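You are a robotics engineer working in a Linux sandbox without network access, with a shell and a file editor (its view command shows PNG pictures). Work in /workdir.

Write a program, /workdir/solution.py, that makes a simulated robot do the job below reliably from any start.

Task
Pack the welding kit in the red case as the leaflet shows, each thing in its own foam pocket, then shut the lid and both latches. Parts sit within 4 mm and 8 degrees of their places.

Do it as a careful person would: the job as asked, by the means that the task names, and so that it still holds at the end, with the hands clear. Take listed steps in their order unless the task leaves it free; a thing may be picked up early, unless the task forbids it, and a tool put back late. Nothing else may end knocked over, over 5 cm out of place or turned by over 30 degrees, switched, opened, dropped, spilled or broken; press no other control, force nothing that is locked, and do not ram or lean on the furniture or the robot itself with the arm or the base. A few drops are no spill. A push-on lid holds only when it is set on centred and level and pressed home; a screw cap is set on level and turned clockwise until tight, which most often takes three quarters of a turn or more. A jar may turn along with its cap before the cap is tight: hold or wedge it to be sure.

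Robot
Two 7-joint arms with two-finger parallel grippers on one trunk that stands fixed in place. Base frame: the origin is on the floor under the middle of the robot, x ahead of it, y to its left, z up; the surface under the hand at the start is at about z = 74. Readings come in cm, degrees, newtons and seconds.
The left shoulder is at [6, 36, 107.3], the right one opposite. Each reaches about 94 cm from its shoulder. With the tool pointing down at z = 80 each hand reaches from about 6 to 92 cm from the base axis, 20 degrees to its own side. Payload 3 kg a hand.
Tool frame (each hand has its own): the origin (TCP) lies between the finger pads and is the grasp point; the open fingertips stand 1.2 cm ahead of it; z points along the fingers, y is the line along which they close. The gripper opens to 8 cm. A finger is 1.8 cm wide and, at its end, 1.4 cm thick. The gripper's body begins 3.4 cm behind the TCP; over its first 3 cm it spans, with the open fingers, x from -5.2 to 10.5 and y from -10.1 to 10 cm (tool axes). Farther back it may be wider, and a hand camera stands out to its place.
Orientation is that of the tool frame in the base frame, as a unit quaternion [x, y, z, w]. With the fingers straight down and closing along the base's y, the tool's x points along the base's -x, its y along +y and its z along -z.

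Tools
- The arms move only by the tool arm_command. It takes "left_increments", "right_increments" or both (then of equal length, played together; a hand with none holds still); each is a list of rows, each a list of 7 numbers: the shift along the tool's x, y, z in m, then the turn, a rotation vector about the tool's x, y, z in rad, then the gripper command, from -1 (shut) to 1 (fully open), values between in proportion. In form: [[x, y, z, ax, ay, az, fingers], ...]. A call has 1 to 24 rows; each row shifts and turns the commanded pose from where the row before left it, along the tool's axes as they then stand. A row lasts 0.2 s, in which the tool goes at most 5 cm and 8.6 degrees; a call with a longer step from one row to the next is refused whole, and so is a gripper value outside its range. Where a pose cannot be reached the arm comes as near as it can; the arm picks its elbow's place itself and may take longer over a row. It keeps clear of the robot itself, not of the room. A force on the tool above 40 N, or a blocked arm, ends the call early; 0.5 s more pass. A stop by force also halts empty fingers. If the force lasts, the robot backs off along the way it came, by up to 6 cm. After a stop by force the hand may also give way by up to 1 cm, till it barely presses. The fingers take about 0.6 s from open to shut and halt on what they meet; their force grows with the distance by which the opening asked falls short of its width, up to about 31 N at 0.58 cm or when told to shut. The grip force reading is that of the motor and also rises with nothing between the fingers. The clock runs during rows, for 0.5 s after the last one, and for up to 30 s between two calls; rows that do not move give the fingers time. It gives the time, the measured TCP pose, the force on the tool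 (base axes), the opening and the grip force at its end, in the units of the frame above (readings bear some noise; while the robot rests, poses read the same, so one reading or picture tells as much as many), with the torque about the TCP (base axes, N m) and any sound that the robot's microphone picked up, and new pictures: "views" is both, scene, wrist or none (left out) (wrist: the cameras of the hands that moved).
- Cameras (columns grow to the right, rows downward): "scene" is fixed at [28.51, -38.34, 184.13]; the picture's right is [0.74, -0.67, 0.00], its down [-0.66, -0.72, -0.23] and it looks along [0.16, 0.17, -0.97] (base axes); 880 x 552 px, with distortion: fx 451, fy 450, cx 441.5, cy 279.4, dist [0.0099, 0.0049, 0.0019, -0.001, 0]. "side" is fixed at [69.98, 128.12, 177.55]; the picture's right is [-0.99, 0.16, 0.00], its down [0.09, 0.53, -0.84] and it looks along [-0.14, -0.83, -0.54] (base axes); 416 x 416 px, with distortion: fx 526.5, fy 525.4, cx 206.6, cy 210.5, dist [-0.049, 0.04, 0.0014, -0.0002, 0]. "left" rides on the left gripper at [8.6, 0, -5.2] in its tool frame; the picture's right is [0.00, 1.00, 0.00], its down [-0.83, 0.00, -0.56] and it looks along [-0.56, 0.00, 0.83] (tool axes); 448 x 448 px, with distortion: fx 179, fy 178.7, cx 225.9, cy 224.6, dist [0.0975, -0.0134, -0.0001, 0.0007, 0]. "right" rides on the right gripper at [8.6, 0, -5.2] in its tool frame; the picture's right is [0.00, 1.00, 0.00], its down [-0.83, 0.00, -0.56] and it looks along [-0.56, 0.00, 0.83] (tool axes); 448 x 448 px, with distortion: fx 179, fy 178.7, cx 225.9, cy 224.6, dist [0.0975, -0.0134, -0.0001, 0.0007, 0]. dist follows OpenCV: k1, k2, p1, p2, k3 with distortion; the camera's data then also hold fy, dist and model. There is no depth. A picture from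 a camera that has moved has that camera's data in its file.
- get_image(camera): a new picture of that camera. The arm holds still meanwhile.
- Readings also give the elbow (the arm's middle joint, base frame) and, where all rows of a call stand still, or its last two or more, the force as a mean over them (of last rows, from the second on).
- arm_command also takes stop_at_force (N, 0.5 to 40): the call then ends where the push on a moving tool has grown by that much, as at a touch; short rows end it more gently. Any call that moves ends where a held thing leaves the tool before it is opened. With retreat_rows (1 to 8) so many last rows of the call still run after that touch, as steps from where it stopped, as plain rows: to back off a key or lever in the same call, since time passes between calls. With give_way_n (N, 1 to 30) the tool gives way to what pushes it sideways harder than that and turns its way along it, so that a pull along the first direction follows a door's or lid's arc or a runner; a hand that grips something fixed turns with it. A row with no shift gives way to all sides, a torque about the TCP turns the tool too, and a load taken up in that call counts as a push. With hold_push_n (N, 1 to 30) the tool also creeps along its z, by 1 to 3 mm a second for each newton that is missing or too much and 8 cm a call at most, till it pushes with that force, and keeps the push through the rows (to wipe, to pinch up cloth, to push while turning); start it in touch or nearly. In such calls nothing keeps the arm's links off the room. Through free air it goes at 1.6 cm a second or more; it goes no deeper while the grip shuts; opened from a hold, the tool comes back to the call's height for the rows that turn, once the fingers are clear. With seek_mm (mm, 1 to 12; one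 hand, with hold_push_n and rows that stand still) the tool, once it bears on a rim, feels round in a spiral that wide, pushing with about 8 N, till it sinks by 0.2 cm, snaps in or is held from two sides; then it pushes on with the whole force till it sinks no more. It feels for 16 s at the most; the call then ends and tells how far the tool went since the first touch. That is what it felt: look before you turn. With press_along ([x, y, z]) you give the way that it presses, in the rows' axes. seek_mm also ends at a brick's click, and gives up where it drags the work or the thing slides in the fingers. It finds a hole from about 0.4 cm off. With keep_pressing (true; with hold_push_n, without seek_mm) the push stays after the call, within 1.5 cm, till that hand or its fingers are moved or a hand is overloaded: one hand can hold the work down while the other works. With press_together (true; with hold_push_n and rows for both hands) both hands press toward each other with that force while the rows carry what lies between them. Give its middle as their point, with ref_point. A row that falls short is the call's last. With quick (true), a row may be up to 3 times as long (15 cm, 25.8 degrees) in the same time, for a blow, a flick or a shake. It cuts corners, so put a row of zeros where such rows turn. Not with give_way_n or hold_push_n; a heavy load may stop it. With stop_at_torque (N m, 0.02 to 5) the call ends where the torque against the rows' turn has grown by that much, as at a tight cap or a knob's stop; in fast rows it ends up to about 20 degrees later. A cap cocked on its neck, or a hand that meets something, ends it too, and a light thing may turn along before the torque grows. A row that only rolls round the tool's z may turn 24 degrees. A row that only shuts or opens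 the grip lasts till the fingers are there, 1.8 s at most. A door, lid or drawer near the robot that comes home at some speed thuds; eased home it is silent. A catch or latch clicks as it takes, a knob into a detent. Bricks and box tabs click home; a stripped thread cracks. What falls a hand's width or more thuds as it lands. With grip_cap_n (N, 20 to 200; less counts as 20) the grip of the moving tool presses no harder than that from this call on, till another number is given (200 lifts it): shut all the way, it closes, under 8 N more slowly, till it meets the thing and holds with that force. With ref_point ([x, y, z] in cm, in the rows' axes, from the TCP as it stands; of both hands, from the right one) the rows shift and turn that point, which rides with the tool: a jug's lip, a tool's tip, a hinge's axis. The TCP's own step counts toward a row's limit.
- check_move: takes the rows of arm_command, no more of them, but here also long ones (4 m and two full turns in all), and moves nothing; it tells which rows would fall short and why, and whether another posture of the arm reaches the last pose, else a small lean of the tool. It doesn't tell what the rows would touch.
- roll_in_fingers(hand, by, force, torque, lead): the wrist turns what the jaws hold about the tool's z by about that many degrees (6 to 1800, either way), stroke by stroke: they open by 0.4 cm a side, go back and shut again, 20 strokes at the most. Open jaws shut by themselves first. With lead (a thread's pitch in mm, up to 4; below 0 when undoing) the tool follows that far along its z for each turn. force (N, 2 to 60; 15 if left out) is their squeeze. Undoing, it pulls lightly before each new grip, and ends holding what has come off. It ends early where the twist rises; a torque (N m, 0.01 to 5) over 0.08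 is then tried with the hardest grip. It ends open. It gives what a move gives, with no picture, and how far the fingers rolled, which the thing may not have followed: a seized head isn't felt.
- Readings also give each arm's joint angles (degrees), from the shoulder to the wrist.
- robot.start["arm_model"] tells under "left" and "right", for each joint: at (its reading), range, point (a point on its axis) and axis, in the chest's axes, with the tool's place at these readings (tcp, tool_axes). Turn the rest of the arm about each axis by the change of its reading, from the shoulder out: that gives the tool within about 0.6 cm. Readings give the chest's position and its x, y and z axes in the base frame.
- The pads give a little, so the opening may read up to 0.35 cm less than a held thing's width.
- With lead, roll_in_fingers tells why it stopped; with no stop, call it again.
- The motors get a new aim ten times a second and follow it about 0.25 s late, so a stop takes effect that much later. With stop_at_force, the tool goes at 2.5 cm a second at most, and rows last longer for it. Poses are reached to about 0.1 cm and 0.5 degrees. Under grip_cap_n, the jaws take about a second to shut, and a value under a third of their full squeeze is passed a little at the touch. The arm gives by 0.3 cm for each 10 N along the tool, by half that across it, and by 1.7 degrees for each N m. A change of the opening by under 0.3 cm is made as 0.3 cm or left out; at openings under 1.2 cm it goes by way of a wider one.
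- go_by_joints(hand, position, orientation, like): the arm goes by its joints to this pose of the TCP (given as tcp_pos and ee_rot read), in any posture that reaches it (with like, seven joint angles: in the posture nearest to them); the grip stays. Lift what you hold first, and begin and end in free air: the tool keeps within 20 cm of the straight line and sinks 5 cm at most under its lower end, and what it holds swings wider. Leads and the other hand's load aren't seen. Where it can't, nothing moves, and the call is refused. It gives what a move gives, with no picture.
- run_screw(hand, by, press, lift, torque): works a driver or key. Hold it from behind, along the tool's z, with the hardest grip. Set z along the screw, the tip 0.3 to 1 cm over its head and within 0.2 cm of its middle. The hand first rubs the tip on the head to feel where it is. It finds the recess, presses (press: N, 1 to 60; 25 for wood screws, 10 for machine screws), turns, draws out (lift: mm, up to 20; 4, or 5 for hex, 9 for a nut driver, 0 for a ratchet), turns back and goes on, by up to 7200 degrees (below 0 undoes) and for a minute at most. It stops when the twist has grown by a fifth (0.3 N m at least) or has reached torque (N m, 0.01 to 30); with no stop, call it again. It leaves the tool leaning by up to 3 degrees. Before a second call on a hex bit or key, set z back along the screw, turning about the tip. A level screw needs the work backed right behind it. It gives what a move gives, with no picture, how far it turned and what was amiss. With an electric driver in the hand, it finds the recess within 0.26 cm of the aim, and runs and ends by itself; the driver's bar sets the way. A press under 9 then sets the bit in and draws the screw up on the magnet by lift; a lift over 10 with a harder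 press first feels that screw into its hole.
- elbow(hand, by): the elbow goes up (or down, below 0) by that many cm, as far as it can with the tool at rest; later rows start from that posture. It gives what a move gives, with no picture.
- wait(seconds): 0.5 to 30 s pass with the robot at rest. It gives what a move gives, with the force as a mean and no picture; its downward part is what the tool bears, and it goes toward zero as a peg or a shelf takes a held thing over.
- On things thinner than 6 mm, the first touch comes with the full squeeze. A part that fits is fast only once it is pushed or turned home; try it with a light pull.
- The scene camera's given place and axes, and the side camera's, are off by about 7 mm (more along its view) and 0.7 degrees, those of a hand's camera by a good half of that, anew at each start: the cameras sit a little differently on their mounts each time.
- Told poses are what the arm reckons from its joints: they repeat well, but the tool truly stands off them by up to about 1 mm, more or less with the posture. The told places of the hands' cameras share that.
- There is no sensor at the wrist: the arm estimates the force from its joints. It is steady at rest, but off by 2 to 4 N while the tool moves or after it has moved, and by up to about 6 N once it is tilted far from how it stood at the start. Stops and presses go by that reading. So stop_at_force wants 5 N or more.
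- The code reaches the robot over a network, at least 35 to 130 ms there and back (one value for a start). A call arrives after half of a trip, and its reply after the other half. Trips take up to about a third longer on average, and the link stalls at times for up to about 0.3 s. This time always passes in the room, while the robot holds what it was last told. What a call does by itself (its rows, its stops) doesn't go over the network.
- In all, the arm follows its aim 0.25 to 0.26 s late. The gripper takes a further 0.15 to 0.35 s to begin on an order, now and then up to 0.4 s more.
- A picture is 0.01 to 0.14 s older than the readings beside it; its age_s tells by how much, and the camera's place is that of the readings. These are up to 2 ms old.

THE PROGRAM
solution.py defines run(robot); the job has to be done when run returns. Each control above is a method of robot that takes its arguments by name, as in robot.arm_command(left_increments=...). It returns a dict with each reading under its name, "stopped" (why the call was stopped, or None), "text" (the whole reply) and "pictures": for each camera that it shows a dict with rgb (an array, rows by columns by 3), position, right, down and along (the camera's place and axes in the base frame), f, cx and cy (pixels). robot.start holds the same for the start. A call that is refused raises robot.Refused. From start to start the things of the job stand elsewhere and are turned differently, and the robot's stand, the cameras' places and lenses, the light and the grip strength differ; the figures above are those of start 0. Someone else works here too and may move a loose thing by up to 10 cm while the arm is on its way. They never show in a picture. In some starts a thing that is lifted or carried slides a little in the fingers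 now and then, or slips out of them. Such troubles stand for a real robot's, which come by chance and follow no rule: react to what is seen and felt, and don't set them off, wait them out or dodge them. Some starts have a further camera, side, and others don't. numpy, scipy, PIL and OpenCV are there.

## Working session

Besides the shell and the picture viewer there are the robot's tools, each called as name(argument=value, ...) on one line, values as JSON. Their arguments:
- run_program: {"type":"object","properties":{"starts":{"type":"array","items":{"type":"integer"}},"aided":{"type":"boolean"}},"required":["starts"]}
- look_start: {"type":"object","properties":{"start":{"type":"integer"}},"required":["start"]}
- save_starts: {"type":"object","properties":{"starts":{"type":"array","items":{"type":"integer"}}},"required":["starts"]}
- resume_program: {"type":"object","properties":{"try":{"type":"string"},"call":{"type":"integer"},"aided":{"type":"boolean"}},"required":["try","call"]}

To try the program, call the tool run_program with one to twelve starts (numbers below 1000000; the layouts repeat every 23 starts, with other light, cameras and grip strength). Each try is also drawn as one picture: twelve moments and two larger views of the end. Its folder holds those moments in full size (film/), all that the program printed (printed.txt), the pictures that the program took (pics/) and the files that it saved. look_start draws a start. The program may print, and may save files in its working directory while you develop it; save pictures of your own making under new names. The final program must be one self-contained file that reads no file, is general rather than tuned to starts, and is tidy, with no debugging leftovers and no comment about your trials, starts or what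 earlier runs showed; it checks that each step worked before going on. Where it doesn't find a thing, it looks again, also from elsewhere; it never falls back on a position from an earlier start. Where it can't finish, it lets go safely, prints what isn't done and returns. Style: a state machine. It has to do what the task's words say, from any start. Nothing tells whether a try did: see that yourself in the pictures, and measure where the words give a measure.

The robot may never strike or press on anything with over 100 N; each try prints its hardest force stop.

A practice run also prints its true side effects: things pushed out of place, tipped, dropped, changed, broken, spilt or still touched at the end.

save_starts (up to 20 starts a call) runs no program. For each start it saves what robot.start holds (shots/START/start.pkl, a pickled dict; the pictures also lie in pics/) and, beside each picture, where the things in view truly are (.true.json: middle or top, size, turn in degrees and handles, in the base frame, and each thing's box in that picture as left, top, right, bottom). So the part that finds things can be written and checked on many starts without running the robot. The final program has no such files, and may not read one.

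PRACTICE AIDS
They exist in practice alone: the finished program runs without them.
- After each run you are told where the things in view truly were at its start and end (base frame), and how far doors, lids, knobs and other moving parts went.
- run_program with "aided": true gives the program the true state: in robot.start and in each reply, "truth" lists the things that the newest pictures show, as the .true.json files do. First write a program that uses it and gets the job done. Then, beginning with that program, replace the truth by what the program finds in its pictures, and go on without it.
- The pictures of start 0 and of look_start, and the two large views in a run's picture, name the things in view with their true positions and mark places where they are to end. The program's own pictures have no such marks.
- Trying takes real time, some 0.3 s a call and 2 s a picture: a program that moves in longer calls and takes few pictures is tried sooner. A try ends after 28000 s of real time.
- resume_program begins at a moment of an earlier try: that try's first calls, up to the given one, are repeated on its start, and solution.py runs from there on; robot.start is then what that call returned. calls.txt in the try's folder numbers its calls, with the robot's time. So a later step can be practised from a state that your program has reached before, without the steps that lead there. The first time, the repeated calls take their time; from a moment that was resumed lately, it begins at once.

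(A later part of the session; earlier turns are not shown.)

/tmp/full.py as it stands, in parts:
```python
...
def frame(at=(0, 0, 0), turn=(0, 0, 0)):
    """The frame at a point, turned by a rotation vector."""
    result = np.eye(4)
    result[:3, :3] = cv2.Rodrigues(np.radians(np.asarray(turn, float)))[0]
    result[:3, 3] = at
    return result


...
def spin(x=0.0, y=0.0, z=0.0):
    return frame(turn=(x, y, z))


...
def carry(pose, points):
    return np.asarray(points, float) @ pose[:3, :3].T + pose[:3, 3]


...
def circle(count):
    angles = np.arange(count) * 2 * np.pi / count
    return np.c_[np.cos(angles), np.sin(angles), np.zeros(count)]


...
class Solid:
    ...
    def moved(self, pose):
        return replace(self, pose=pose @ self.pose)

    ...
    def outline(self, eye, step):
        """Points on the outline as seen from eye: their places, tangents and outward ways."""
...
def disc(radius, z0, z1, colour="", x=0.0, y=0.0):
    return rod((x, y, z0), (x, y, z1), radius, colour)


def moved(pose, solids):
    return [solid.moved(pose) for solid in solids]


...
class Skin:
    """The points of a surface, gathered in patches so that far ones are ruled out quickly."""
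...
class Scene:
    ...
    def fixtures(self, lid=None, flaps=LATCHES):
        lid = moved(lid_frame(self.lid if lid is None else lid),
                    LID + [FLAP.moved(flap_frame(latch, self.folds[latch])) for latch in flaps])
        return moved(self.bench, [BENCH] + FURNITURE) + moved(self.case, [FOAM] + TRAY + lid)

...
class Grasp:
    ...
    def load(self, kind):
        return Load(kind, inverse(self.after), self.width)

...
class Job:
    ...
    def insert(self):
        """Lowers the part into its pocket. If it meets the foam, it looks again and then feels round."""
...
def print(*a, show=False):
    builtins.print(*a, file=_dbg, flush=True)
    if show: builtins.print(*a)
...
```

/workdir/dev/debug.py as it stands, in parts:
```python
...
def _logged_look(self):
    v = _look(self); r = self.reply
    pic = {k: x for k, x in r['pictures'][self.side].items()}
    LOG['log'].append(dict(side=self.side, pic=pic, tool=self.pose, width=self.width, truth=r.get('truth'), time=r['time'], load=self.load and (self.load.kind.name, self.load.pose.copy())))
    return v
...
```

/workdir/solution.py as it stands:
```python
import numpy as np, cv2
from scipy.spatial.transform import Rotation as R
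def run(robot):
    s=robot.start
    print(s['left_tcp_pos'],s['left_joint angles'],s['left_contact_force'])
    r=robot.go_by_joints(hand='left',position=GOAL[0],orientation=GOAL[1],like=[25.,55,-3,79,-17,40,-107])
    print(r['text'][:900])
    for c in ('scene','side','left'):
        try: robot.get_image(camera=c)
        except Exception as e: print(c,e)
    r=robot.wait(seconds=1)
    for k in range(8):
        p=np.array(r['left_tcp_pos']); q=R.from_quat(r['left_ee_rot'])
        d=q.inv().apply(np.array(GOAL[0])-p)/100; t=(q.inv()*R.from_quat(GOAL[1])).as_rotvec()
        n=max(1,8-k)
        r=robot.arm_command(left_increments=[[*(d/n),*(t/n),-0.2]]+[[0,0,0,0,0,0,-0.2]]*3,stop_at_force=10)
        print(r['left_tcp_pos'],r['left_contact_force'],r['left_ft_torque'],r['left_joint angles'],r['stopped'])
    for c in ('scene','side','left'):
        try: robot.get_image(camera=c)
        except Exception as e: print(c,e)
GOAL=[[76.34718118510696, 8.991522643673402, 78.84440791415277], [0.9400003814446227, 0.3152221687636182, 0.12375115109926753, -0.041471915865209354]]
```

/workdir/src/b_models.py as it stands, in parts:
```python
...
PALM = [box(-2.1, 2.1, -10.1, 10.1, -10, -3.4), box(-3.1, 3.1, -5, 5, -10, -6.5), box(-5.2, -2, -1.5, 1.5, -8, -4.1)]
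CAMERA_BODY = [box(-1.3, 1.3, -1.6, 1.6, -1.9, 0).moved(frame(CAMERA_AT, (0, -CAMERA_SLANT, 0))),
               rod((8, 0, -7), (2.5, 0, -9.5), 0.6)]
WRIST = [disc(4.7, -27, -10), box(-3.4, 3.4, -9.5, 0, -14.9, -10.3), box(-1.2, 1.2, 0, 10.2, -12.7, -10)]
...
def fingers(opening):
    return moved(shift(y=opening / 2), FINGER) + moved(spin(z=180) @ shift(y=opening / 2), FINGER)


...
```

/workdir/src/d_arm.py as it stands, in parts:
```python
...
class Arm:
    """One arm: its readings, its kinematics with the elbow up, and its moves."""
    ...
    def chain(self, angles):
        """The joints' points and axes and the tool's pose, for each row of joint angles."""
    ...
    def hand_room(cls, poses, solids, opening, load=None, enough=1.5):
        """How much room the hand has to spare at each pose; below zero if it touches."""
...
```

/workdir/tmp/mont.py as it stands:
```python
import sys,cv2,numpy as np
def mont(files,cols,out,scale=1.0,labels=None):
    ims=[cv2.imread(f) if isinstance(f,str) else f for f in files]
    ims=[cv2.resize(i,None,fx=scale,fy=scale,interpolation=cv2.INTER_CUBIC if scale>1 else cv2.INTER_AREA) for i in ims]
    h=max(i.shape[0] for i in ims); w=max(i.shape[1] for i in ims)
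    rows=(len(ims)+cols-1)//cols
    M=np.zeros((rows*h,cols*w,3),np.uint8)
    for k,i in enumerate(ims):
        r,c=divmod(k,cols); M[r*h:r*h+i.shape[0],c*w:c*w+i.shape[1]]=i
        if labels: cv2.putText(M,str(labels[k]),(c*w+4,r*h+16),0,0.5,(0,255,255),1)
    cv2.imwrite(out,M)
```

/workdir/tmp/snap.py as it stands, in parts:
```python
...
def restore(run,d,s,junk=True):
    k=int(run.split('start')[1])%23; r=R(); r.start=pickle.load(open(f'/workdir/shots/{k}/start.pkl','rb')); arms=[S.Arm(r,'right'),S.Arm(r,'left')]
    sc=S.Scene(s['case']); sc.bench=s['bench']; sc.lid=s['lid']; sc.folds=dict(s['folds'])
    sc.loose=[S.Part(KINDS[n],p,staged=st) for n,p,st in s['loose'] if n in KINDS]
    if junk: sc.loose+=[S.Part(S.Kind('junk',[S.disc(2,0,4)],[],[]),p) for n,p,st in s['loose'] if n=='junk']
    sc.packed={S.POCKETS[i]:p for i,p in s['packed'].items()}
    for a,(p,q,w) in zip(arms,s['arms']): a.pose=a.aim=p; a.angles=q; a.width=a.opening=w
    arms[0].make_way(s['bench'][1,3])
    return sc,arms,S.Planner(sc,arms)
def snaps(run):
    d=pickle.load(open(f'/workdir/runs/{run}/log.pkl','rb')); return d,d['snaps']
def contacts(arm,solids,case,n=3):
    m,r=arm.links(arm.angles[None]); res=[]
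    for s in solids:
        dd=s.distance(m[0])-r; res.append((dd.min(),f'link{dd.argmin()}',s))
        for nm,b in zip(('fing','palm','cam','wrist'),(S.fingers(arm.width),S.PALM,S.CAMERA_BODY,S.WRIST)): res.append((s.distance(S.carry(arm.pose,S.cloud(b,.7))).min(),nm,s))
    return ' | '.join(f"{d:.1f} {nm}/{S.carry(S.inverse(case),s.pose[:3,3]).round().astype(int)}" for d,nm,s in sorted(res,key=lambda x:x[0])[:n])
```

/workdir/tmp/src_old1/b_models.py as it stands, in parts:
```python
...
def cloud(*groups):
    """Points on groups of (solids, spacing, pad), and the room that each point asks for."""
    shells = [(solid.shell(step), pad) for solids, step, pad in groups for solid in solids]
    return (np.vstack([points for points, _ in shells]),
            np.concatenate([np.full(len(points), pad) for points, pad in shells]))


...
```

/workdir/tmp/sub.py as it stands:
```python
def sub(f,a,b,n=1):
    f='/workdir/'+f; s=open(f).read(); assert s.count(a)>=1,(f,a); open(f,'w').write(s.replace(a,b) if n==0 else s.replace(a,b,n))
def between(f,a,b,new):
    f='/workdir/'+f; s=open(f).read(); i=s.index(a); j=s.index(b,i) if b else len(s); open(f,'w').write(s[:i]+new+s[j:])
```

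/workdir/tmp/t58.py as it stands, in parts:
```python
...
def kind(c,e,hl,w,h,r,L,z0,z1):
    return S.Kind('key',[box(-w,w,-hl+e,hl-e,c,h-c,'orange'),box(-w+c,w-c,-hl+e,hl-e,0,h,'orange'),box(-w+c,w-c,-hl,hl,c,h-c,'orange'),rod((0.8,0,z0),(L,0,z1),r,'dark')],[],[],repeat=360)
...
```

resume_program(try="032_start8", call=128, aided=true)

```text
start 8: the program ran to its end; ended at 269 s after 16 calls; force stops 0; side effects: kc lid is still touched; picture: runs/033_start8/film.png
truly, at the start (base frame, cm): finished welder with tied flex middle [51.8, -55.3, 76.9], turned -178.0 degrees; small cup die middle [42.3, 25.8, 75.5], turned -58.0 degrees; small nose die middle [69.4, 14.1, 75.7], turned -49.0 degrees; medium cup die middle [73.6, 3.3, 75.6], turned 148.0 degrees; medium nose die middle [51.3, 26.0, 75.8], turned -63.0 degrees; large cup die middle [50.0, 6.7, 75.7], turned 155.0 degrees; large nose die middle [61.5, 21.5, 75.9], turned 141.0 degrees; die bolt middle [40.1, -14.6, 75.6], turned -79.0 degrees; die bolt middle [39.8, 9.9, 75.6], turned 19.0 degrees; die bolt middle [40.0, -10.4, 75.6], turned 42.0 degrees; white trial coupler middle [71.3, 21.8, 75.7], turned -149.0 degrees; white trial coupler middle [63.1, 14.6, 75.7], turned 78.0 degrees; blue stand foot middle [79.1, 11.1, 75.1], turned -143.0 degrees; blue stand foot middle [59.5, 5.5, 75.1], turned -153.0 degrees; yellow tape measure middle [43.1, -43.3, 75.3], turned -87.0 degrees; pipe marker middle [53.3, -43.6, 74.7], turned -65.0 degrees
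truly, at the end (base frame, cm): finished welder with tied flex middle [51.8, -55.3, 76.9], turned -178.0 degrees; small cup die middle [42.3, 25.8, 75.5], turned -58.0 degrees; small nose die middle [69.4, 14.1, 75.7], turned -49.0 degrees; medium cup die middle [73.6, 3.3, 75.6], turned 148.0 degrees; medium nose die middle [51.3, 26.0, 75.8], turned -63.0 degrees; large cup die middle [50.0, 6.7, 75.7], turned 155.0 degrees; large nose die middle [61.5, 21.5, 75.9], turned 141.0 degrees; die bolt middle [40.1, -14.6, 75.6], turned -79.0 degrees; die bolt middle [39.8, 9.9, 75.6], turned 19.0 degrees; die bolt middle [40.0, -10.4, 75.6], turned 42.0 degrees; white trial coupler middle [71.3, 21.8, 75.7], turned -149.0 degrees; white trial coupler middle [63.1, 14.6, 75.7], turned 78.0 degrees; blue stand foot middle [79.1, 11.1, 75.1], turned -143.0 degrees; blue stand foot middle [59.5, 5.5, 75.1], turned -153.0 degrees; yellow tape measure middle [43.1, -43.3, 75.3], turned -87.0 degrees; pipe marker middle [50.8, -20.3, 76.2], turned -90.0 degrees
[74.75, 10.85, 83.6] [14.1, 47.3, 7.4, 84.2, -7.5, 45.1, -121.4] [-1.4, 1.3, 1.4]
time: 256.1
left_tcp_pos: [76.5, 9.38, 78.91]
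left_ee_rot: [0.939, 0.322, 0.114, -0.034]
left_contact_force: [0.3, 9.7, 2.9]
left_ft_torque: [-1.34, 0.27, 0.29]
left_width: 3.21
left_gripper_force: 0.2
left_joint angles: [23.5, 54.9, -1.6, 78.6, -16.1, 40.3, -107.8]
left_elbow: [34.21, 24.0, 118.69]
right_tcp_pos: [33.74, -46.54, 127.31]
right_ee_rot: [0.0, 1.0, -0.002, -0.001]
right_contact_force: [-2.5, -0.4, -0.7]
right_ft_torque: [0.0, -0.09, -0.04]
right_width: 2.01
right_gripper_force: 0.0
right_joint angles: [-21.3, -44.6, 0.4, 128.3, 0.1, 96.4, -21.0]
right_elbow: [-9.2, -30.0, 135.6]
chest position: [0.0, 0.03, 107.3]
chest axes: [[1.0, -0.0001, 0.0001], [0.0001, 1.0, -0.0002], [-0.0001, 0.0002, 1.0]]
[76.54, 9.33, 78.87] [0.8, 7.9, 2.1] [-1.13, 0.44, 0.3] [23.4, 55.0, -1.5, 78.5, -16.1, 40.2, -107.8] None
[76.48, 9.33, 78.92] [1.8, 10.6, 2.0] [-1.38, 0.38, 0.41] [23.4, 54.8, -1.4, 78.8, -16.2, 39.9, -108.0] None
[76.47, 9.36, 78.9] [-2.5, 3.7, 1.7] [-0.49, -0.19, -0.03] [23.3, 54.9, -1.3, 78.7, -16.0, 40.0, -107.8] stopped in row 2 (left hand): the force on the tool changed by as much as was asked; the commanded pose now lies on the row's line, as far along as the tool got
[76.51, 9.38, 78.91] [-0.7, 5.0, 1.9] [-0.7, 0.13, 0.3] [23.3, 54.9, -1.4, 78.7, -16.1, 40.0, -107.9] None
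[76.56, 9.37, 78.89] [-1.1, 7.3, 2.5] [-1.01, 0.04, 0.29] [23.3, 54.9, -1.3, 78.6, -16.2, 40.0, -108.1] None
[76.48, 9.32, 78.91] [0.1, 7.8, 2.5] [-1.11, 0.17, 0.33] [23.3, 54.8, -1.3, 78.9, -16.1, 39.7, -107.8] None
[76.5, 9.35, 78.94] [1.6, 10.9, 3.6] [-1.79, 0.63, 0.4] [23.5, 54.7, -1.5, 78.9, -16.3, 39.7, -107.5] None
[76.49, 9.24, 78.93] [-2.4, 0.7, 1.5] [-0.09, -0.21, 0.12] [23.6, 55.0, -1.5, 78.4, -16.5, 40.5, -107.5] stopped in row 2 (left hand): the force on the tool changed by as much as was asked; the commanded pose now lies on the row's line, as far along as the tool got
```

```bash
cd /workdir && cp /tmp/full.py solution.py; ls runs/033_start8/pics runs/033_start8/film; cat tmp/show.py | head -60
```

```text
runs/033_start8/film:
00_0s.png
01_19s.png
02_39s.png
03_58s.png
04_73s.png
05_93s.png
06_104s.png
07_153s.png
08_180s.png
09_211s.png
10_252s.png
11_269s.png

runs/033_start8/pics:
160_scene.json
160_scene.png
161_side.json
161_side.png
162_left.json
162_left.png
172_scene.json
172_scene.png
173_side.json
173_side.png
174_left.json
174_left.png
import sys,pickle,numpy as np,cv2,itertools
sys.path.insert(0,'/workdir'); sys.path.insert(0,'/workdir/tmp')
import solution as S
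from mont import mont
def canvas(v,crop=None,sc=2,gain=125):
    H,W=v.image.shape[:2]; x0,y0,x1,y1=[int(round(t)) for t in (crop or (0,0,W,H))]
    im=np.clip(v.image*gain,0,255).astype(np.uint8)[:,:,::-1]
    im=cv2.copyMakeBorder(im,300,300,300,300,0)[y0+300:y1+300,x0+300:x1+300]
    return cv2.resize(im,None,fx=sc,fy=sc,interpolation=cv2.INTER_CUBIC),(x0,y0,sc)
def dots(cv,uv,col=(0,255,255),r=1):
    im,(x0,y0,sc)=cv
    for p in (np.reshape(uv,(-1,2))-(x0,y0)+.5)*sc-.5:
        cv2.circle(im,(int(p[0]*16),int(p[1]*16)),int(r*16),col,-1,cv2.LINE_AA,4)
def outl(cv,v,solids,step=.5,col=(0,255,255),r=.8):
    for s in solids:
        p=s.outline(v.eye,step)[0]
        if len(p):
            ok=(p-v.eye)@v.pose[:3,2]>1; dots(cv,v.project(p[ok]),col,r)
class FakeArm:
    def __init__(s,side,mount,camera): s.side=side; s.mount=mount; s.camera=camera
def load(run):
    d=pickle.load(open(f'/workdir/runs/{run}/log.pkl','rb')); arms={k:FakeArm(k,m,d.get('cameras',{}).get(k)) for k,m in d['mounts'].items()}
    vs=[]
    for e in d['log']:
        a=arms[e['side']]; a.pose=e['tool']; a.width=e['width']
        if a.camera is None: a.camera=S.inverse(a.pose)@S.camera_frame(e['pic'])
        v=S.View(e['pic'],a); v.e=e; vs.append(v)
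    return d,vs
def overlay(v,kind,pose,size=420,gain=125,pad=12,solids=()):
    e=kind.edges(S.carry(S.inverse(pose),v.eye)); P=S.carry(pose,e[0]); ok=v.sees(P,solids)
    if not ok.any(): return np.zeros((size,size,3),np.uint8)
    P=P[ok]; uv=v.project(P); f,a,c=v.edges(P,e[1][ok]@pose[:3,:3].T,e[2][ok]@pose[:3,:3].T,e[3][ok],1.5)
    m=(uv.min(0)+uv.max(0))/2; h=round(np.ptp(uv,axis=0).max()/2+pad); m=m.round(); cv=canvas(v,(m[0]-h,m[1]-h,m[0]+h,m[1]+h),size/2/h,gain)
    good=c*np.clip(2-np.abs(((f-uv)*a).sum(1))/.5,0,1)>.5
    dots(cv,uv[good],(255,255,0),1); dots(cv,uv[~good],(0,0,255),1); return cv[0][:size,:size]
```

```bash
cd /workdir/tmp && cat > t92.py <<'E'
from snap import *
import json,cv2
from scipy.spatial.transform import Rotation
run='032_start8'
d,sn=snaps(run); sc,arms,pl=restore(run,d,sn[2]); a=arms[1]
a.pose=S.frame([76.49, 9.24, 78.93],Rotation.from_quat([0.939, 0.322, 0.114, -0.034]).as_rotvec(degrees=True)); a.angles=np.array([23.6, 55.0, -1.5, 78.4, -16.5, 40.5, -107.5])
print(contacts(a,sc.fixtures(105),sc.case,6))
ims=[]
for n,h in (('172_scene',55),('173_side',55)):
    j=json.load(open(f'../runs/033_start8/pics/{n}.json')); im=cv2.imread(f'../runs/033_start8/pics/{n}.png')
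    Rm=np.array([j['right'],j['down'],j['along']]); t=-Rm@np.array(j['position']); K=np.array([[j['f'],0,j['cx']],[0,j.get('fy',j['f']),j['cy']],[0,0,1]])
    pr=lambda P: cv2.projectPoints(np.reshape(P,(-1,3)).astype(float),cv2.Rodrigues(Rm)[0],t,K,np.array(j['dist'],float))[0][:,0]
    c=pr(S.carry(a.pose,(0,0,-13)))[0].round().astype(int); sc_=6
    big=cv2.resize(im[c[1]-h:c[1]+h,c[0]-h:c[0]+h],None,fx=sc_,fy=sc_,interpolation=cv2.INTER_CUBIC); raw=big.copy()
    for s in S.moved(a.pose,S.WRIST+S.PALM):
        for p in (pr(s.outline(np.array(j['position']),.5)[0])-(c-h)+.5)*sc_: cv2.circle(big,tuple(int(x) for x in p),1,(0,255,255),-1)
    ims.append(np.hstack([raw,big]))
cv2.imwrite('o.png',np.vstack(ims))
E
python t92.py
```

```text
1.3 palm/[37 25  8] | 1.7 wrist/[17 19 12] | 1.7 wrist/[19  0 12] | 1.7 wrist/[20  0 23] | 1.8 wrist/[37  0 17] | 1.8 palm/[19  0 12]
```

View /workdir/tmp/o.png

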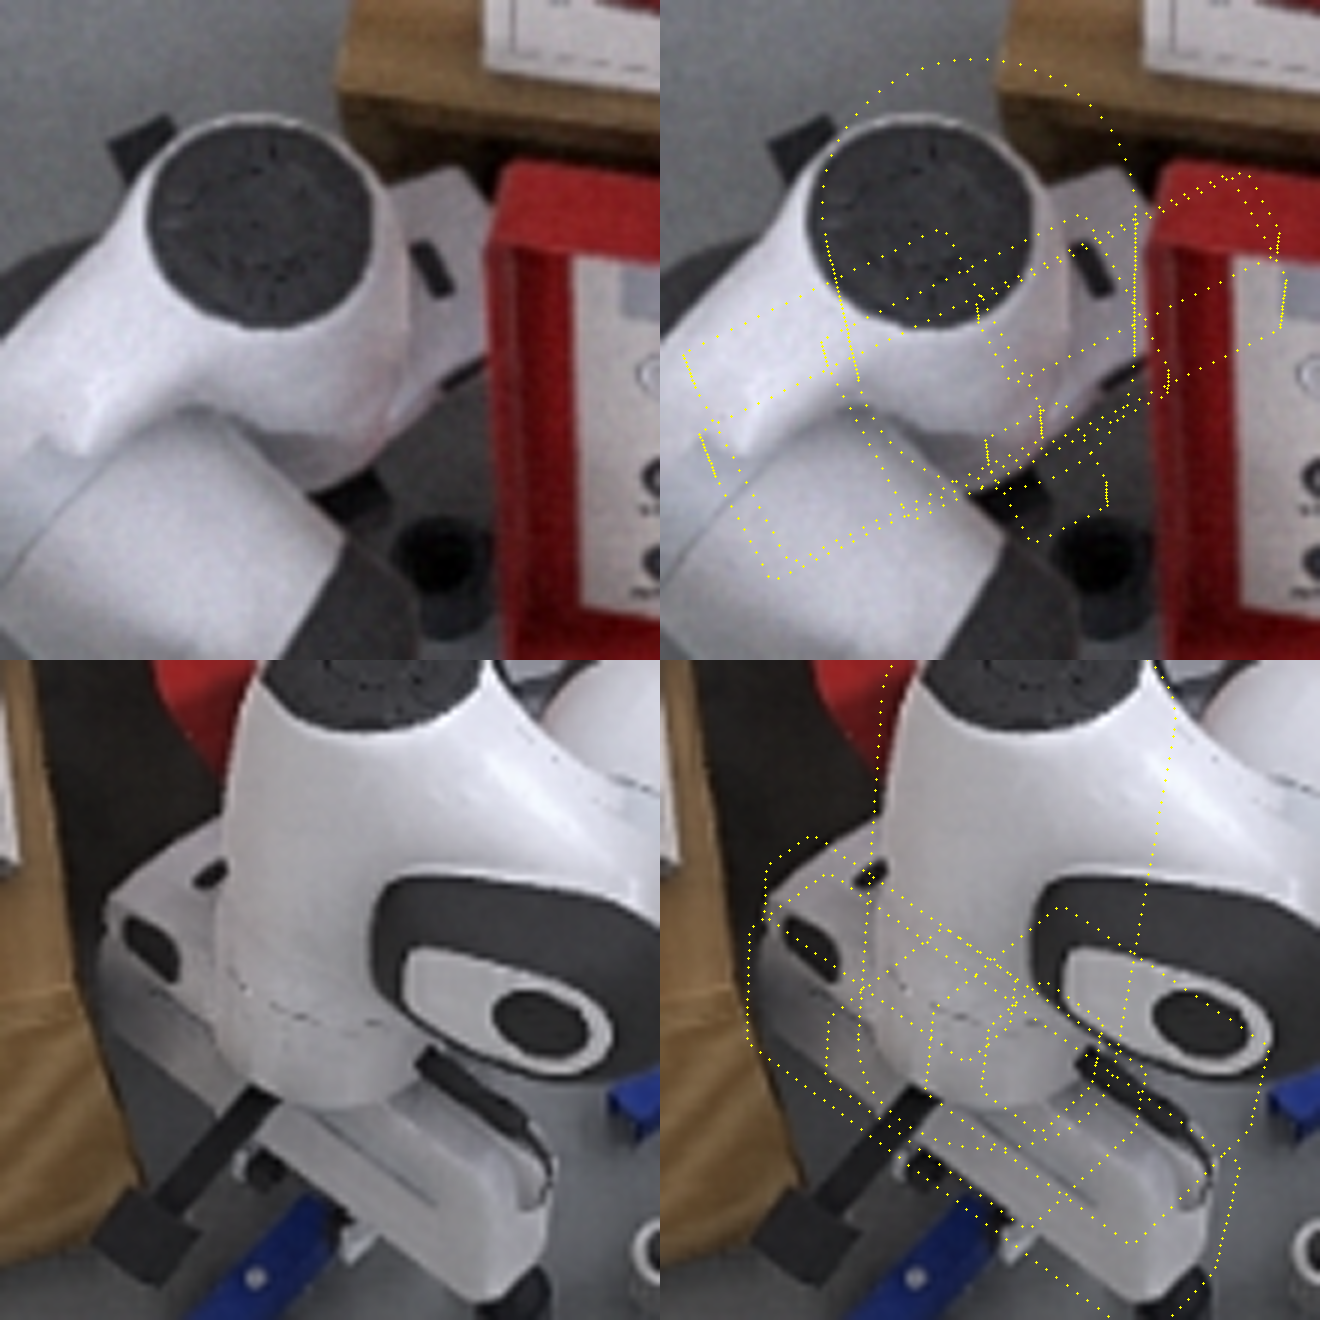

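```bash
cd /workdir/tmp && cat > t93.py <<'E'
from snap import *
import json,cv2,glob
rows=[]
for k in (0,3):
    r=R(); r.start=pickle.load(open(f'/workdir/shots/{k}/start.pkl','rb'))
    row=[]
    for side in ('left','right'):
        a=S.Arm(r,side)
        for cam in ('scene','side'):
            if cam not in r.start['pictures']: row.append(np.zeros((330,330,3),np.uint8)); continue
            j=r.start['pictures'][cam]; im=cv2.copyMakeBorder(j['rgb'][:,:,::-1],200,200,200,200,0)
            Rm=np.array([j['right'],j['down'],j['along']],float); t=-Rm@np.array(j['position']); K=np.array([[j['f'],0,j['cx']+200],[0,j.get('fy',j['f']),j['cy']+200],[0,0,1]])
            pr=lambda P: cv2.projectPoints(np.reshape(P,(-1,3)).astype(float),cv2.Rodrigues(Rm)[0],t,K,np.array(j['dist'],float))[0][:,0]
            c=pr(S.carry(a.pose,(0,0,-13)))[0].round().astype(int); h=82 if cam=='scene' else 55; sc_=330/2/h
            big=cv2.resize(im[c[1]-h:c[1]+h,c[0]-h:c[0]+h],(330,330),interpolation=cv2.INTER_CUBIC)
            for s,col in zip(S.moved(a.pose,S.WRIST[1:]),((0,255,255),(0,0,255))):
                for p in (pr(s.outline(np.array(j['position']),.7)[0])-(c-h)+.5)*sc_: cv2.circle(big,tuple(int(x) for x in p),1,col,-1)
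            cv2.putText(big,side+' '+cam,(5,15),0,.5,(255,0,0)); row.append(big)
    rows.append(np.hstack(row))
cv2.imwrite('o.png',np.vstack(rows))
E
python t93.py
```

```text
(no output)
```

View /workdir/tmp/o.png

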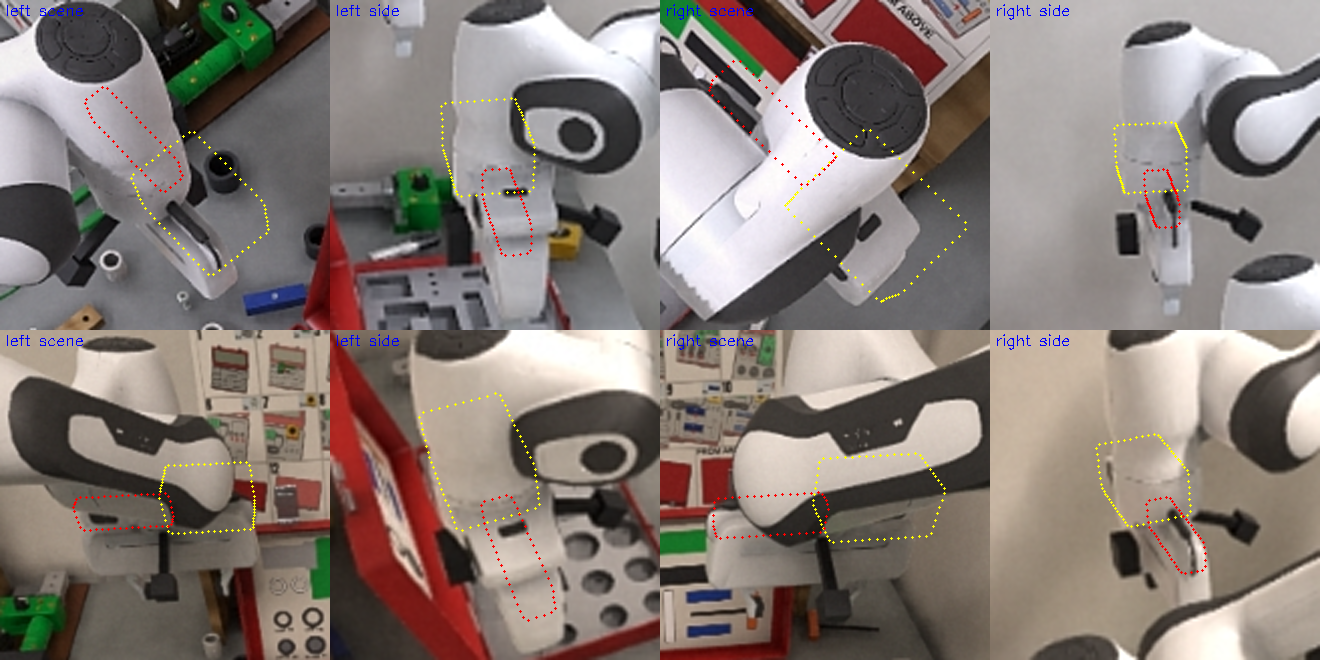

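```bash
cd /workdir && grep -n "WRIST\|BODY\b\|hand_room" src/*.py tmp/why.py tmp/snap.py tmp/feas.py tmp/fake*.py | cut -c1-190; cat tmp/allfeas.sh tmp/allfake.sh; cat src/e_scene.py
```

```text
src/b_models.py:9:CAMERA_BODY = [box(-1.3, 1.3, -1.6, 1.6, -1.9, 0).moved(frame(CAMERA_AT, (0, -CAMERA_SLANT, 0))),
src/b_models.py:11:WRIST = [disc(4.7, -27, -10), box(-3.4, 3.4, -9.5, 0, -14.9, -10.3), box(-1.2, 1.2, 0, 10.2, -12.7, -10)]
src/d_arm.py:25:    BODY = Skin(cloud(PALM + CAMERA_BODY + WRIST, 1.1), 3.5)
src/d_arm.py:124:    def hand_room(cls, poses, solids, opening, load=None, enough=1.5):
src/d_arm.py:128:        skins = [(poses, cls.BODY, 0.3), (poses + aside, cls.FINGER, 0), ((poses - aside) @ spin(z=180), cls.FINGER, 0)]
src/d_arm.py:142:                          self.hand_room(self.chain(angles)[2], solids + [self.column], opening, load, enough))
src/d_arm.py:147:        spare = self.hand_room(poses, solids + [self.column], opening, load, enough)
src/d_arm.py:159:        hand = PALM + CAMERA_BODY + WRIST + fingers(self.width)
src/f_plan.py:6:BODY_CORNERS, FINGER_CORNERS = cloud(PALM + CAMERA_BODY + WRIST, 20), cloud(fingers(0), 20)
src/f_plan.py:108:    rooms = Arm.hand_room(np.array([grasp.before for grasp in result]), kind.solids, [grasp.span + 0.6 for grasp in result])
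src/f_plan.py:331:        lowest = arm.hand_room(np.array([arm.aim, goal]), [bench], arm.opening, arm.load, 5).min()
tmp/why.py:9:        for nm,(p,pad) in zip(('fing','palm','cam','wrist'),[(S.cloud(b,.7),p) for b,p in ((S.fingers(opening),0),(S.PALM,.3),(S.CAMERA_BODY,.3),(S.WRIST,.3))]): res.append((s.d
tmp/why.py:24:        r=np.min([arm.hand_room(W[:,j],so,op) for j in range(3)],0); o=np.argsort(-r)[:1]; r2=np.min([arm.room(W[:,j],so,op) for j in range(3)],0); o=list(dict.fromkeys(list(o)
tmp/snap.py:18:        for nm,b in zip(('fing','palm','cam','wrist'),(S.fingers(arm.width),S.PALM,S.CAMERA_BODY,S.WRIST)): res.append((s.distance(S.carry(arm.pose,S.cloud(b,.7))).min(),nm,s)
cd /workdir; (OMP_NUM_THREADS=1 timeout 570 python3 tmp/feas.py 0 1 2 3 4 5 6 7 8 9 10 11 > tmp/f1.txt 2>&1 & OMP_NUM_THREADS=1 timeout 570 python3 tmp/feas.py 12 13 14 15 16 17 18 19 20 21 22 > tmp/f2.txt 2>&1; wait); cat tmp/f1.txt tmp/f2.txt 
cd /workdir/tmp; rm -f fk_*.txt; echo $@ | tr ' ' '\n' | OMP_NUM_THREADS=1 xargs -P2 -I{} sh -c 'timeout 900 python3 fake.py {} $SEED > fk_{}.txt 2>&1'; for k in $@; do tail -n 8 fk_$k.txt; done


# ---------------------------------------------------------------------------- what is known

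def has_fallen(pose):
    """Whether a part in this frame does anything but stand on the bench."""
    return bool(pose[2, 2] < 0.999 or pose[2, 3] > BENCH_HEIGHT + 0.3)


@dataclass(eq=False)
class Part:
    """A thing that lies loose, and the views in which it was last seen from near by.

    It is staged if a hand left it there, and elusive if it did not show from where the fingers hover over it.
    """
    kind: Kind
    pose: np.ndarray
    views: tuple = ()
    staged: bool = False
    elusive: bool = False

    @property
    def solids(self):
        return moved(self.pose, self.kind.solids)

    @property
    def middle(self):
        return carry(self.pose, self.kind.middle)

    @property
    def fallen(self):
        return has_fallen(self.pose)

    def resembles(self, other):
        far, angle = apart(self.pose, other.pose)
        return self.kind is other.kind and far < 0.6 and (angle < 10 or not self.kind.repeat)


class Scene:
    """The case with its lid, the furniture round it, and the things that are loose or packed."""

    def __init__(self, case):
        self.case = self.bench = case
        self.lid = LID_OPEN
        self.folds = dict.fromkeys(LATCHES, 0.0)
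        self.loose = []
        self.packed = {}
        self.mistakes = []

    def fixtures(self, lid=None, flaps=LATCHES):
        lid = moved(lid_frame(self.lid if lid is None else lid),
                    LID + [FLAP.moved(flap_frame(latch, self.folds[latch])) for latch in flaps])
        return moved(self.bench, [BENCH] + FURNITURE) + moved(self.case, [FOAM] + TRAY + lid)

    def things(self, without=None):
        """The loose and the packed things, leaving out one part or pocket."""
        packed = [moved(self.case @ pose, pocket.kind.solids) for pocket, pose in self.packed.items() if pocket is not without]
        return sum([part.solids for part in self.loose if part is not without] + packed, [])

    def behind_lid(self, part):
        x, y, _ = carry(inverse(self.case), part.pose[:3, 3])
        return bool(x > 12 and abs(y) < 16)

    def on_bench(self, pose, margin=2.6):
        x, y, _ = carry(inverse(self.bench), pose[:3, 3])
        return -21.6 + margin < x < 47.6 - margin and y > -45.7 + margin

    def hazard(self, points):
        """How bad it would be if a part fell from each of these points."""
        x, y, z = np.moveaxis(carry(inverse(self.bench), points), -1, 0)
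        below = points * (1, 1, 0) + (0, 0, BENCH_HEIGHT + 1.5)
        return (4 * (distance(moved(self.case, [FOAM]), below) < 2) + 20 * ((x < -19) | (y < -43)) + 0.5 * np.maximum(z - 5, 0)
                + 2 * sum(distance(part.solids, below) < 2.5 for part in self.loose))

    def empty_pockets(self):
        return [pocket for pocket in POCKETS if pocket not in self.packed]

    def missing(self, kind):
        """How many parts of a kind are neither packed nor found."""
        wanted = sum(pocket.kind is kind for pocket in self.empty_pockets()) if kind.pockets else 1
        return wanted - sum(part.kind is kind for part in self.loose)

    def forget(self, part):
        self.loose.remove(part)
        self.mistakes.append(part)

    def confirm(self, part, kind, pose, views):
        """Takes over what a near look has shown. Another part that was taken for this one is forgotten."""
        part.kind, part.pose, part.views = kind, pose, views
        if self.missing(kind) < 0:
            others = [other for other in self.loose if other.kind is kind and other is not part]
            self.loose.remove(others[0] if others else part)

    def fit_case(self, views, reaches, arm=None, solids=()):
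        """Fits the case's frame to the mouths of the empty pockets, and with it the mount of an arm's camera."""
        mouths = joined([pocket.edges for pocket in self.empty_pockets()])
        doubt = (1, 1, 0.003, 0.02, 0.02, 2) if arm else (1, 1, 0.08, 0.08, 0.08, 2)
        return fit(views, lambda eye: mouths, level(self.case, FOAM_TOP), doubt, reaches,
                   moved(self.case, TRAY) + list(solids) + self.things(), arm=arm)

    def fit_full_case(self, views, reaches, solids=()):
        """Fits the case's frame to the parts that are packed."""
        def edges(eye):
            return joined([carry_edges(pose, pocket.kind.edges(carry(inverse(pose), eye)))
                           for pocket, pose in self.packed.items()])

        return fit(views, edges, level(self.case, FOAM_TOP), (1, 1, 0.003, 0.02, 0.02, 2), reaches,
                   moved(self.case, TRAY + [SUNK_FOAM]) + list(solids))

    def follow_case(self, view, solids=()):
        """Fits the case's frame anew, near where it was or else where its rim shows. Gives the fit if it is good."""
        known = self.case
        ways = [(self.fit_case, 0.6)] * bool(self.empty_pockets()) + [(self.fit_full_case, 0.45)] * bool(self.packed)
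        for moved_far in (False, True):
            self.case = spot_case(view) if moved_far else known
            for (way, bar), reaches in itertools.product(ways, ((3, 2, 1.5, 1.5), (9, 6, 4, 3, 2, 1.5))):
                found = way([view], reaches, solids=solids)
                if found.agreement > bar + 0.1 * moved_far and found.count > 35:
                    self.case = found.pose
                    return found
        self.case = known
        return None

    def shows_lid_shut(self, view):
        points = plane_points(self.case, np.arange(-9, 10), np.arange(-16, 17), 4.8)
        return redness(view.sample(view.project(points)))[view.sees(points)].mean() > 0.5

    def fit_packed(self, views, pocket):
        return fit(views, pocket.kind.edges, self.case @ self.packed[pocket], (0.05, 0.05, 0.3, 2, 2, 1), (5, 3, 2, 1.5),
                   self.things(pocket) + moved(self.case, TRAY + [SUNK_FOAM]))

    def identify(self, views, part):
        """A part's kind, which is changed only if another one clearly fits better, and its best fit."""
        poses = [part.pose @ spin(z=turn) for turn in ((0, 90, 180, 270) if part.kind is TAPE else (0,))]
        if part.kind is MARKER:
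            other_way, cap = part.pose @ shift(y=-3.2) @ spin(z=180), np.linspace((0, 2.3, 1.2), (0, 4.5, 1.2), 6)
            solids = self.fixtures()[1:] + self.things(part)
            if views[-1].light(carry(other_way, cap), solids) < 0.8 * views[-1].light(carry(part.pose, cap), solids):
                poses = [other_way]
        fits = []
        for search, reaches in ((0.8, (6, 4, 2.5, 1.5)), (0, (2, 1.5)), (2, (3, 2, 1.5))):
            if not any(found.agreement > 0.68 for _, found in fits):
                fits += [(kind, self.fit_part(views, Part(kind, pose), reaches, part, search))
                         for kind in (DIES if part.kind in DIES else [part.kind]) for pose in poses]
        kind, found = max(fits, key=lambda item: item[1].agreement + 0.05 * (item[0] is part.kind))
        return kind if found.agreement > 0.6 else part.kind, found

    def fit_part(self, views, part, reaches, without=None, search=0.0):
        """Fits a part that stands on the bench, after a search that far round its supposed place."""
        kind, pose = part.kind, part.pose
        doubt = (0.5, 0.5, 0.05 if len(views) > 1 else 0.01, 0.05, 0.05, 8 if kind.repeat else 0.01)
        views = [view for view in views if np.linalg.norm(view.eye - pose[:3, 3]) < 30 + kind.radius]
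        solids = self.fixtures()[1:] + self.things(without or part)
        if search:
            pose, score = max((slide(views, kind.edges, spun, search, solids)
                               for spun in [turned(pose, (0, 0, yaw)) for yaw in ((0, -7, 7) if kind.repeat else (0,))]),
                              key=lambda result: result[1])
            if score < 0.12:
                return Fit(pose)
        return fit(views, kind.edges, pose, doubt, (12, 9, *reaches) if kind is WELDER else reaches, solids)

    def supports(self):
        """What a part may have fallen on. The foam is left low, as a part may have sunk into a pocket."""
        return [solid for solid in self.fixtures() if solid.colour != "foam"] + self.things() + moved(self.case, [POCKET_FLOOR])

    def fit_tumbled(self, views, kind, pose, doubt=(0.4, 0.4, 0.4, 8, 8, 8)):
        """Fits a part that may lie in any way."""
        solids = [solid for solid in self.supports()[1:] if solid.distance(pose[:3, 3]) < 12]
        centred = fit(views, lambda eye: carry_edges(shift(*-kind.middle), kind.edges(eye + kind.middle, True)),
                      pose @ shift(*kind.middle), doubt, np.geomspace(min(1.5 * kind.size, 9), 1.5, 4), solids)
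        return replace(centred, pose=centred.pose @ shift(*-kind.middle))

    def find_tumbled(self, views, kind, place, reach):
        """The fits of a part that lies in any way, about so near to a place."""
        solids, tried, fits = self.supports(), [], []
        for pose in EdgeGrid(views, kind, place, reach).guesses(solids):
            near = [other for other in tried if np.linalg.norm((other - pose) @ (*kind.middle, 1)) < 1.2]
            angles = [apart(other, pose)[1] if kind.repeat else np.linalg.norm(turn_between(other[:3, 2], pose[:3, 2]))
                      for other in near]
            if len(near) < 36 / reach and min(angles, default=180) > 13 and distance(solids, carry(pose, kind.shell)).min() > -0.8:
                tried.append(pose)
                fits.append(self.fit_tumbled(views, kind, pose))
            if len(tried) > 5 * reach + 10:
                break
        return [found for found in fits if -0.4 < distance(solids, carry(found.pose, kind.shell)).min() < 1.8
                and distance(moved(self.case, KEEPERS), carry(found.pose, kind.middle)) > 0.9]

    def suspects(self, views, kind, place):
        """The likeliest fits of a part that has fallen at a place, then those farther round it."""
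        def off(found):
            return np.hypot(*(carry(found.pose, kind.middle) - place)[:2])

        for tiles in ([(0, 0, 0)], [*12 * circle(4), *17 * circle(8)[1::2]]):
            fits = [found for tile in tiles for found in self.find_tumbled(views, kind, place + tile, 6)]
            fits = sorted((found for found in fits if found.agreement > 0.35), key=lambda found: found.merit(0.2 + 0.012 * off(found)))
            for _ in range(3):
                if fits:
                    yield fits[-1]
                    fits = [found for found in fits if np.linalg.norm((found.pose - fits[-1].pose) @ (*kind.middle, 1)) > 2]

    def settle(self, views, kind, pose):
        """The frame of a fallen part, set right onto the bench if it rests there alone."""
        if kind is MARKER:
            pose = pose @ frame(kind.middle, (0, bearing(pose[2, [2, 0]]), 0)) @ shift(*-kind.middle)
        rest = kind.settled(pose)
        alone = distance(self.supports()[1:], carry(rest, kind.shell)).min() > 0.2
        if abs((rest - pose)[2] @ (*kind.middle, 1)) > 0.4 or apart(rest, pose)[1] > (30 if alone else 5):
            return pose
        return self.fit_tumbled(views, kind, rest, (0.4, 0.4, 0.003, 0.02, 0.02, 8)).pose

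    def take_in(self, part):
        """Takes note of a part that was traced. It may happen to sit in an empty pocket as it should."""
        for pocket in self.empty_pockets():
            local, period = inverse(self.case @ pocket.pose) @ part.pose, part.kind.repeat or 1
            seat = spin(z=period * round(heading(local) / period))
            if pocket.kind is part.kind and apart(local, seat)[0] < 0.3 and apart(local, seat)[1] < 5:
                self.packed[pocket] = pocket.pose @ seat
                return
        self.loose.append(part if part.fallen else replace(part, views=(), staged=False))

    def detect(self, views):
        """Looks in the views for the things that are missing, the plainest first."""
        solids = moved(self.bench, FURNITURE) + moved(self.case, TRAY + moved(lid_frame(self.lid), LID))
        tops = {}
        for group in ([WELDER], [BLOCK], [TAPE], [FOOT], [KEY], [MARKER], [COUPLER], DIES, [BOLT]):
            wanted, finds = sum(self.missing(kind) for kind in group), []
            if not wanted or not views:
                continue
            focus = group[0].focus
            top = tops[focus] = tops.get(focus) or TopView(views, self.bench, focus, solids)
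            low = top.points[top.seen] * (1, 1, 0) + (0, 0, BENCH_HEIGHT + 1.5)
            free = top.seen.copy()
            free[top.seen] = distance(moved(self.case, [FOAM]) + self.things(), low) > 0.8
            for kind in group:
                for pose in top.guesses(kind, free, 3 + wanted * (3 if kind is BOLT else 1)):
                    found = self.fit_part(views, Part(kind, pose), (4, 3, 2, 1.5), search=1.8)
                    finds.append((found.agreement * found.count / (found.count + 20), Part(kind, found.pose)))
            settled = []
            for score, part in sorted(finds, key=lambda find: -find[0]):
                mistaken = any(part.resembles(other) for other in self.mistakes)
                taken = any(apart(part.pose, other.pose)[0] < part.kind.radius for other in settled)
                room = part.kind.skin.clearance(self.fixtures()[1:], part.pose[None], 1)[0]
                fits_there = room > (0.3 if part.kind is BOLT else -0.25) and self.on_bench(part.pose, 0.3)
                if score > 0.4 and fits_there and not mistaken and not taken:
                    settled.append(part)
                    if self.missing(part.kind) > 0:
                        self.loose.append(part)
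```

```bash
cd /workdir && python - <<'E'
import sys; sys.path.insert(0,'tmp')
from sub import *
sub('src/b_models.py','''WRIST = [disc(4.7, -27, -10), box(-3.4, 3.4, -9.5, 0, -14.9, -10.3), box(-1.2, 1.2, 0, 10.2, -12.7, -10)]
''','''WRIST = [disc(4.7, -27, -10), box(-3.4, 3.4, -9.5, 0, -14.9, -10.3), box(-1.2, 1.2, 0, 10.2, -12.7, -10)]
BODIES = {"right": PALM + CAMERA_BODY + WRIST, "left": PALM + CAMERA_BODY + moved(spin(z=180), WRIST)}
''')
sub('src/d_arm.py','''    BODY = Skin(cloud(PALM + CAMERA_BODY + WRIST, 1.1), 3.5)
''','''    BODY = {side: Skin(cloud(body, 1.1), 3.5) for side, body in BODIES.items()}
''')
sub('src/d_arm.py','''    def hand_room(cls, poses, solids, opening, load=None, enough=1.5):
        """How much room the hand has to spare at each pose; below zero if it touches."""''','''    def hand_room(cls, side, poses, solids, opening, load=None, enough=1.5):
        """How much room the hand of a side has to spare at each pose; below zero if it touches."""''')
sub('src/d_arm.py','''        skins = [(poses, cls.BODY, 0.3), (poses + aside, cls.FINGER, 0), ((poses - aside) @ spin(z=180), cls.FINGER, 0)]
''','''        skins = [(poses, cls.BODY[side], 0.3), (poses + aside, cls.FINGER, 0), ((poses - aside) @ spin(z=180), cls.FINGER, 0)]
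''')
sub('src/d_arm.py','self.hand_room(self.chain(angles)[2], solids','self.hand_room(self.side, self.chain(angles)[2], solids')
sub('src/d_arm.py','spare = self.hand_room(poses, solids','spare = self.hand_room(self.side, poses, solids')
sub('src/d_arm.py','hand = PALM + CAMERA_BODY + WRIST + fingers(self.width)','hand = BODIES[self.side] + fingers(self.width)')
sub('src/f_plan.py','cloud(PALM + CAMERA_BODY + WRIST, 20)','cloud(BODIES["right"], 20)')
sub('src/f_plan.py','''    rooms = Arm.hand_room(np.array([grasp.before for grasp in result]), kind.solids, [grasp.span + 0.6 for grasp in result])
''','''    rooms = Arm.hand_room("right", np.array([grasp.before for grasp in result]), kind.solids,
                          [grasp.span + 0.6 for grasp in result])
''')
sub('src/f_plan.py','arm.hand_room(np.array([arm.aim, goal])','arm.hand_room(arm.side, np.array([arm.aim, goal])')
E
sed -i 's/(S.WRIST,.3)/(S.BODIES[arm.side][-3:],.3)/; s/arm.hand_room(W/arm.hand_room(arm.side,W/' tmp/why.py; sed -i 's/S.CAMERA_BODY,S.WRIST)/S.CAMERA_BODY,S.BODIES[arm.side][-3:])/' tmp/snap.py
./build.sh dev/debug.py; cd tmp; python t92.py; cd ..; grep -n -A22 "INSERT" runs/032_start14/debug.txt | grep -v "arm_command\|load \|case " | cut -c1-150 | sed -n '/foot/,$p' | head -70
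```

```text
-0.2 wrist/[19  0 12] | -0.2 wrist/[17 19 12] | 0.5 wrist/[37  0 17] | 0.9 wrist/[36 -1 31] | 1.3 palm/[37 25  8] | 1.7 wrist/[37 25  8]
32-[259s cpu53 call135] INSPECT stand foot [-2.6 22.4] left yaw7 slant8 skew0 open3.2 lid105.0 direct 
33-   #37 inspect 1.00 n49 d[-0.02  0.03 -0.  ] r[-0.   0.   0.2] z73.95 t0
34-[270s cpu54 call140] PICK stand foot [-2.6 22.4] left yaw7 slant8 skew0 open3.2 lid105.0 direct 
35-   #38 hover 0.93 n113 d[ 0.01  0.01 -0.01] r[-0.   0.   0.1] z73.94 t0
36-   #38 last 0.93 n64 d[ 0.04  0.02 -0.  ] r[-0.  0. -0.] z73.93 t0
38:[282s cpu54 call147] INSERT 
39-offset 0.22
43-   down d[ 0.08 -0.03  0.97] r[-0.  -0.1  0.1] F[ 0.   2.2 -0.5] w1.95 q[ 54.  46.   2.  91.  -8.  50. -29.] (True, 0.0)
47-   down d[-0.04  0.03  0.17] r[ 0.2 -0.2  0. ] F[1.5 1.8 0.8] w1.95 q[ 54.  47.   2.  91.  -8.  49. -28.] (True, 0.0)
48-[313s cpu54 call166] CHECK 
49-   #42 check 0.83 n56 d[0.01 0.03 0.15] r[-0.4  0.3  0.2] z75.36 t1
50-[313s cpu54 call167] CHOOSE 
52-[350s cpu61 call181] INSPECT stand foot [28.3 16.7] left yaw-170 slant34 skew58 open7.8 lid12.0  
53-   #44 inspect 1.00 n54 d[-0.04 -0.03 -0.  ] r[ 0.   0.  -1.1] z73.98 t0
54-[360s cpu61 call186] CHOOSE welder(-4,-34,-180) woodenblo(-10,39,0) tapemeasu(-14,-24,90) key(24,-22,80) coupler(-13,33) coupler(-17,38) mediumnos(
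55-[360s cpu67 call186] PICK stand foot [28.3 16.7] left yaw-171 slant40 skew58 open7.7 lid12.0  
56-   #45 hover 0.78 n118 d[ 0.01 -0.01 -0.01] r[-0.   0.  -0.2] z73.97 t0
57-   #45 last 0.62 n64 d[ 0.01 -0.02 -0.  ] r[ 0.   0.  -0.4] z73.97 t0
59-[376s cpu67 call193] SET_DOWN 
--
71:[480s cpu73 call242] INSERT 
72-offset -0.22
76-   down d[ 0.05 -0.05  0.97] r[-0.1 -0.2  0.2] F[0.4 1.1 0.6] w1.95 q[ 57.  38.   2. 109.  -3.  33. -28.] (True, 0.4)
79-   down d[-0.    0.03  0.4 ] r[-0.   0.1 -0.3] F[ 0.2  1.7 -0.4] w1.95 q[ 56.  38.   3. 109.  -3.  33. -29.] (False, 0.4)
80-[520s cpu74 call267] CHECK 
81-   #54 check 1.00 n56 d[-0.02 -0.03  0.01] r[ 1.4 -0.4 -0.4] z75.23 t1
82-[521s cpu74 call268] CHOOSE 
84-[550s cpu79 call279] INSPECT key [ 23.5 -22.5] right yaw10 slant8 skew20 open3.6 lid12.0  
85-   #56 inspect 0.81 n62 d[-0.06 -0.11  0.  ] r[ 0.  -0.  -0.5] z73.93 t0
86-[557s cpu79 call283] CHOOSE welder(-4,-34,-180) woodenblo(-10,39,0) tapemeasu(-14,-24,90) key(23,-23,79) coupler(-13,33) coupler(-17,38) mediumnos(
87-[557s cpu82 call283] PICK key [ 23.5 -22.6] right yaw9 slant8 skew20 open3.6 lid12.0  
88-   #57 hover 0.84 n151 d[ 0.02 -0.    0.07] r[ 0.  -0.   0.1] z74.00 t0
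89-   #57 last 0.90 n89 d[ 0.02  0.01 -0.  ] r[0.  0.  0.1] z74.00 t0
91-[580s cpu83 call294] SET_DOWN 
--
103:[665s cpu85 call334] INSERT 
104-offset 0.22
108-   down d[ 0.04 -0.04  0.72] r[-0.1  0.2  0.1] F[-0.8 -0.3  1.9] w1.55 q[ 11.  13.   4. 162. -11.   5.  26.] (True, 0.2)
112-   down d[ 0.03 -0.    0.73] r[ 0.3 -0.2 -0.2] F[-0.6 -1.   0.3] w1.55 q[ 10.  13.   4. 163. -12.   4.  26.] (True, 0.2)
114-   down d[0.05 0.02 0.72] r[-0.3 -0.2 -0.2] F[-0.6 -0.2  1.4] w1.55 q[ 12.  13.   3. 163. -12.   5.  27.] (True, 0.2)
116-   down d[0.08 0.1  0.77] r[0.1 0.1 0.3] F[-0.6 -0.4  0.4] w1.55 q[ 10.  13.   5. 162. -12.   5.  26.] (True, 0.2)
118-   down d[-0.04  0.11  0.74] r[ 0.1  0.1 -0.3] F[ 0.1 -0.7  1.1] w1.55 q[ 10.  13.   4. 163. -11.   5.  26.] (True, 0.2)
120-   down d[-0.13  0.01  0.72] r[0.1 0.1 0.3] F[ 0.3 -1.7  0.4] w1.55 q[ 10.  13.   4. 163. -12.   5.  26.] (True, 0.2)
122-   down d[-0.08 -0.11  0.71] r[-0.  -0.3 -0.2] F[-0.1 -2.4  0.7] w1.55 q[ 11.  13.   3. 163. -12.   4.  27.] (True, 0.2)
124-   down d[ 0.12 -0.11  0.7 ] r[-0.  -0.3 -0.2] F[-0.9  0.2  0.3] w1.55 q[ 11.  13.   4. 163. -12.   4.  27.] (True, 0.2)
125-   down d[ 0.15 -0.    0.17] r[-0.   0.3  0.3] F[-1.9  0.3 -0.1] w1.55 q[ 11.  14.   4. 162. -12.   4.  26.] (False, 0.2)
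```

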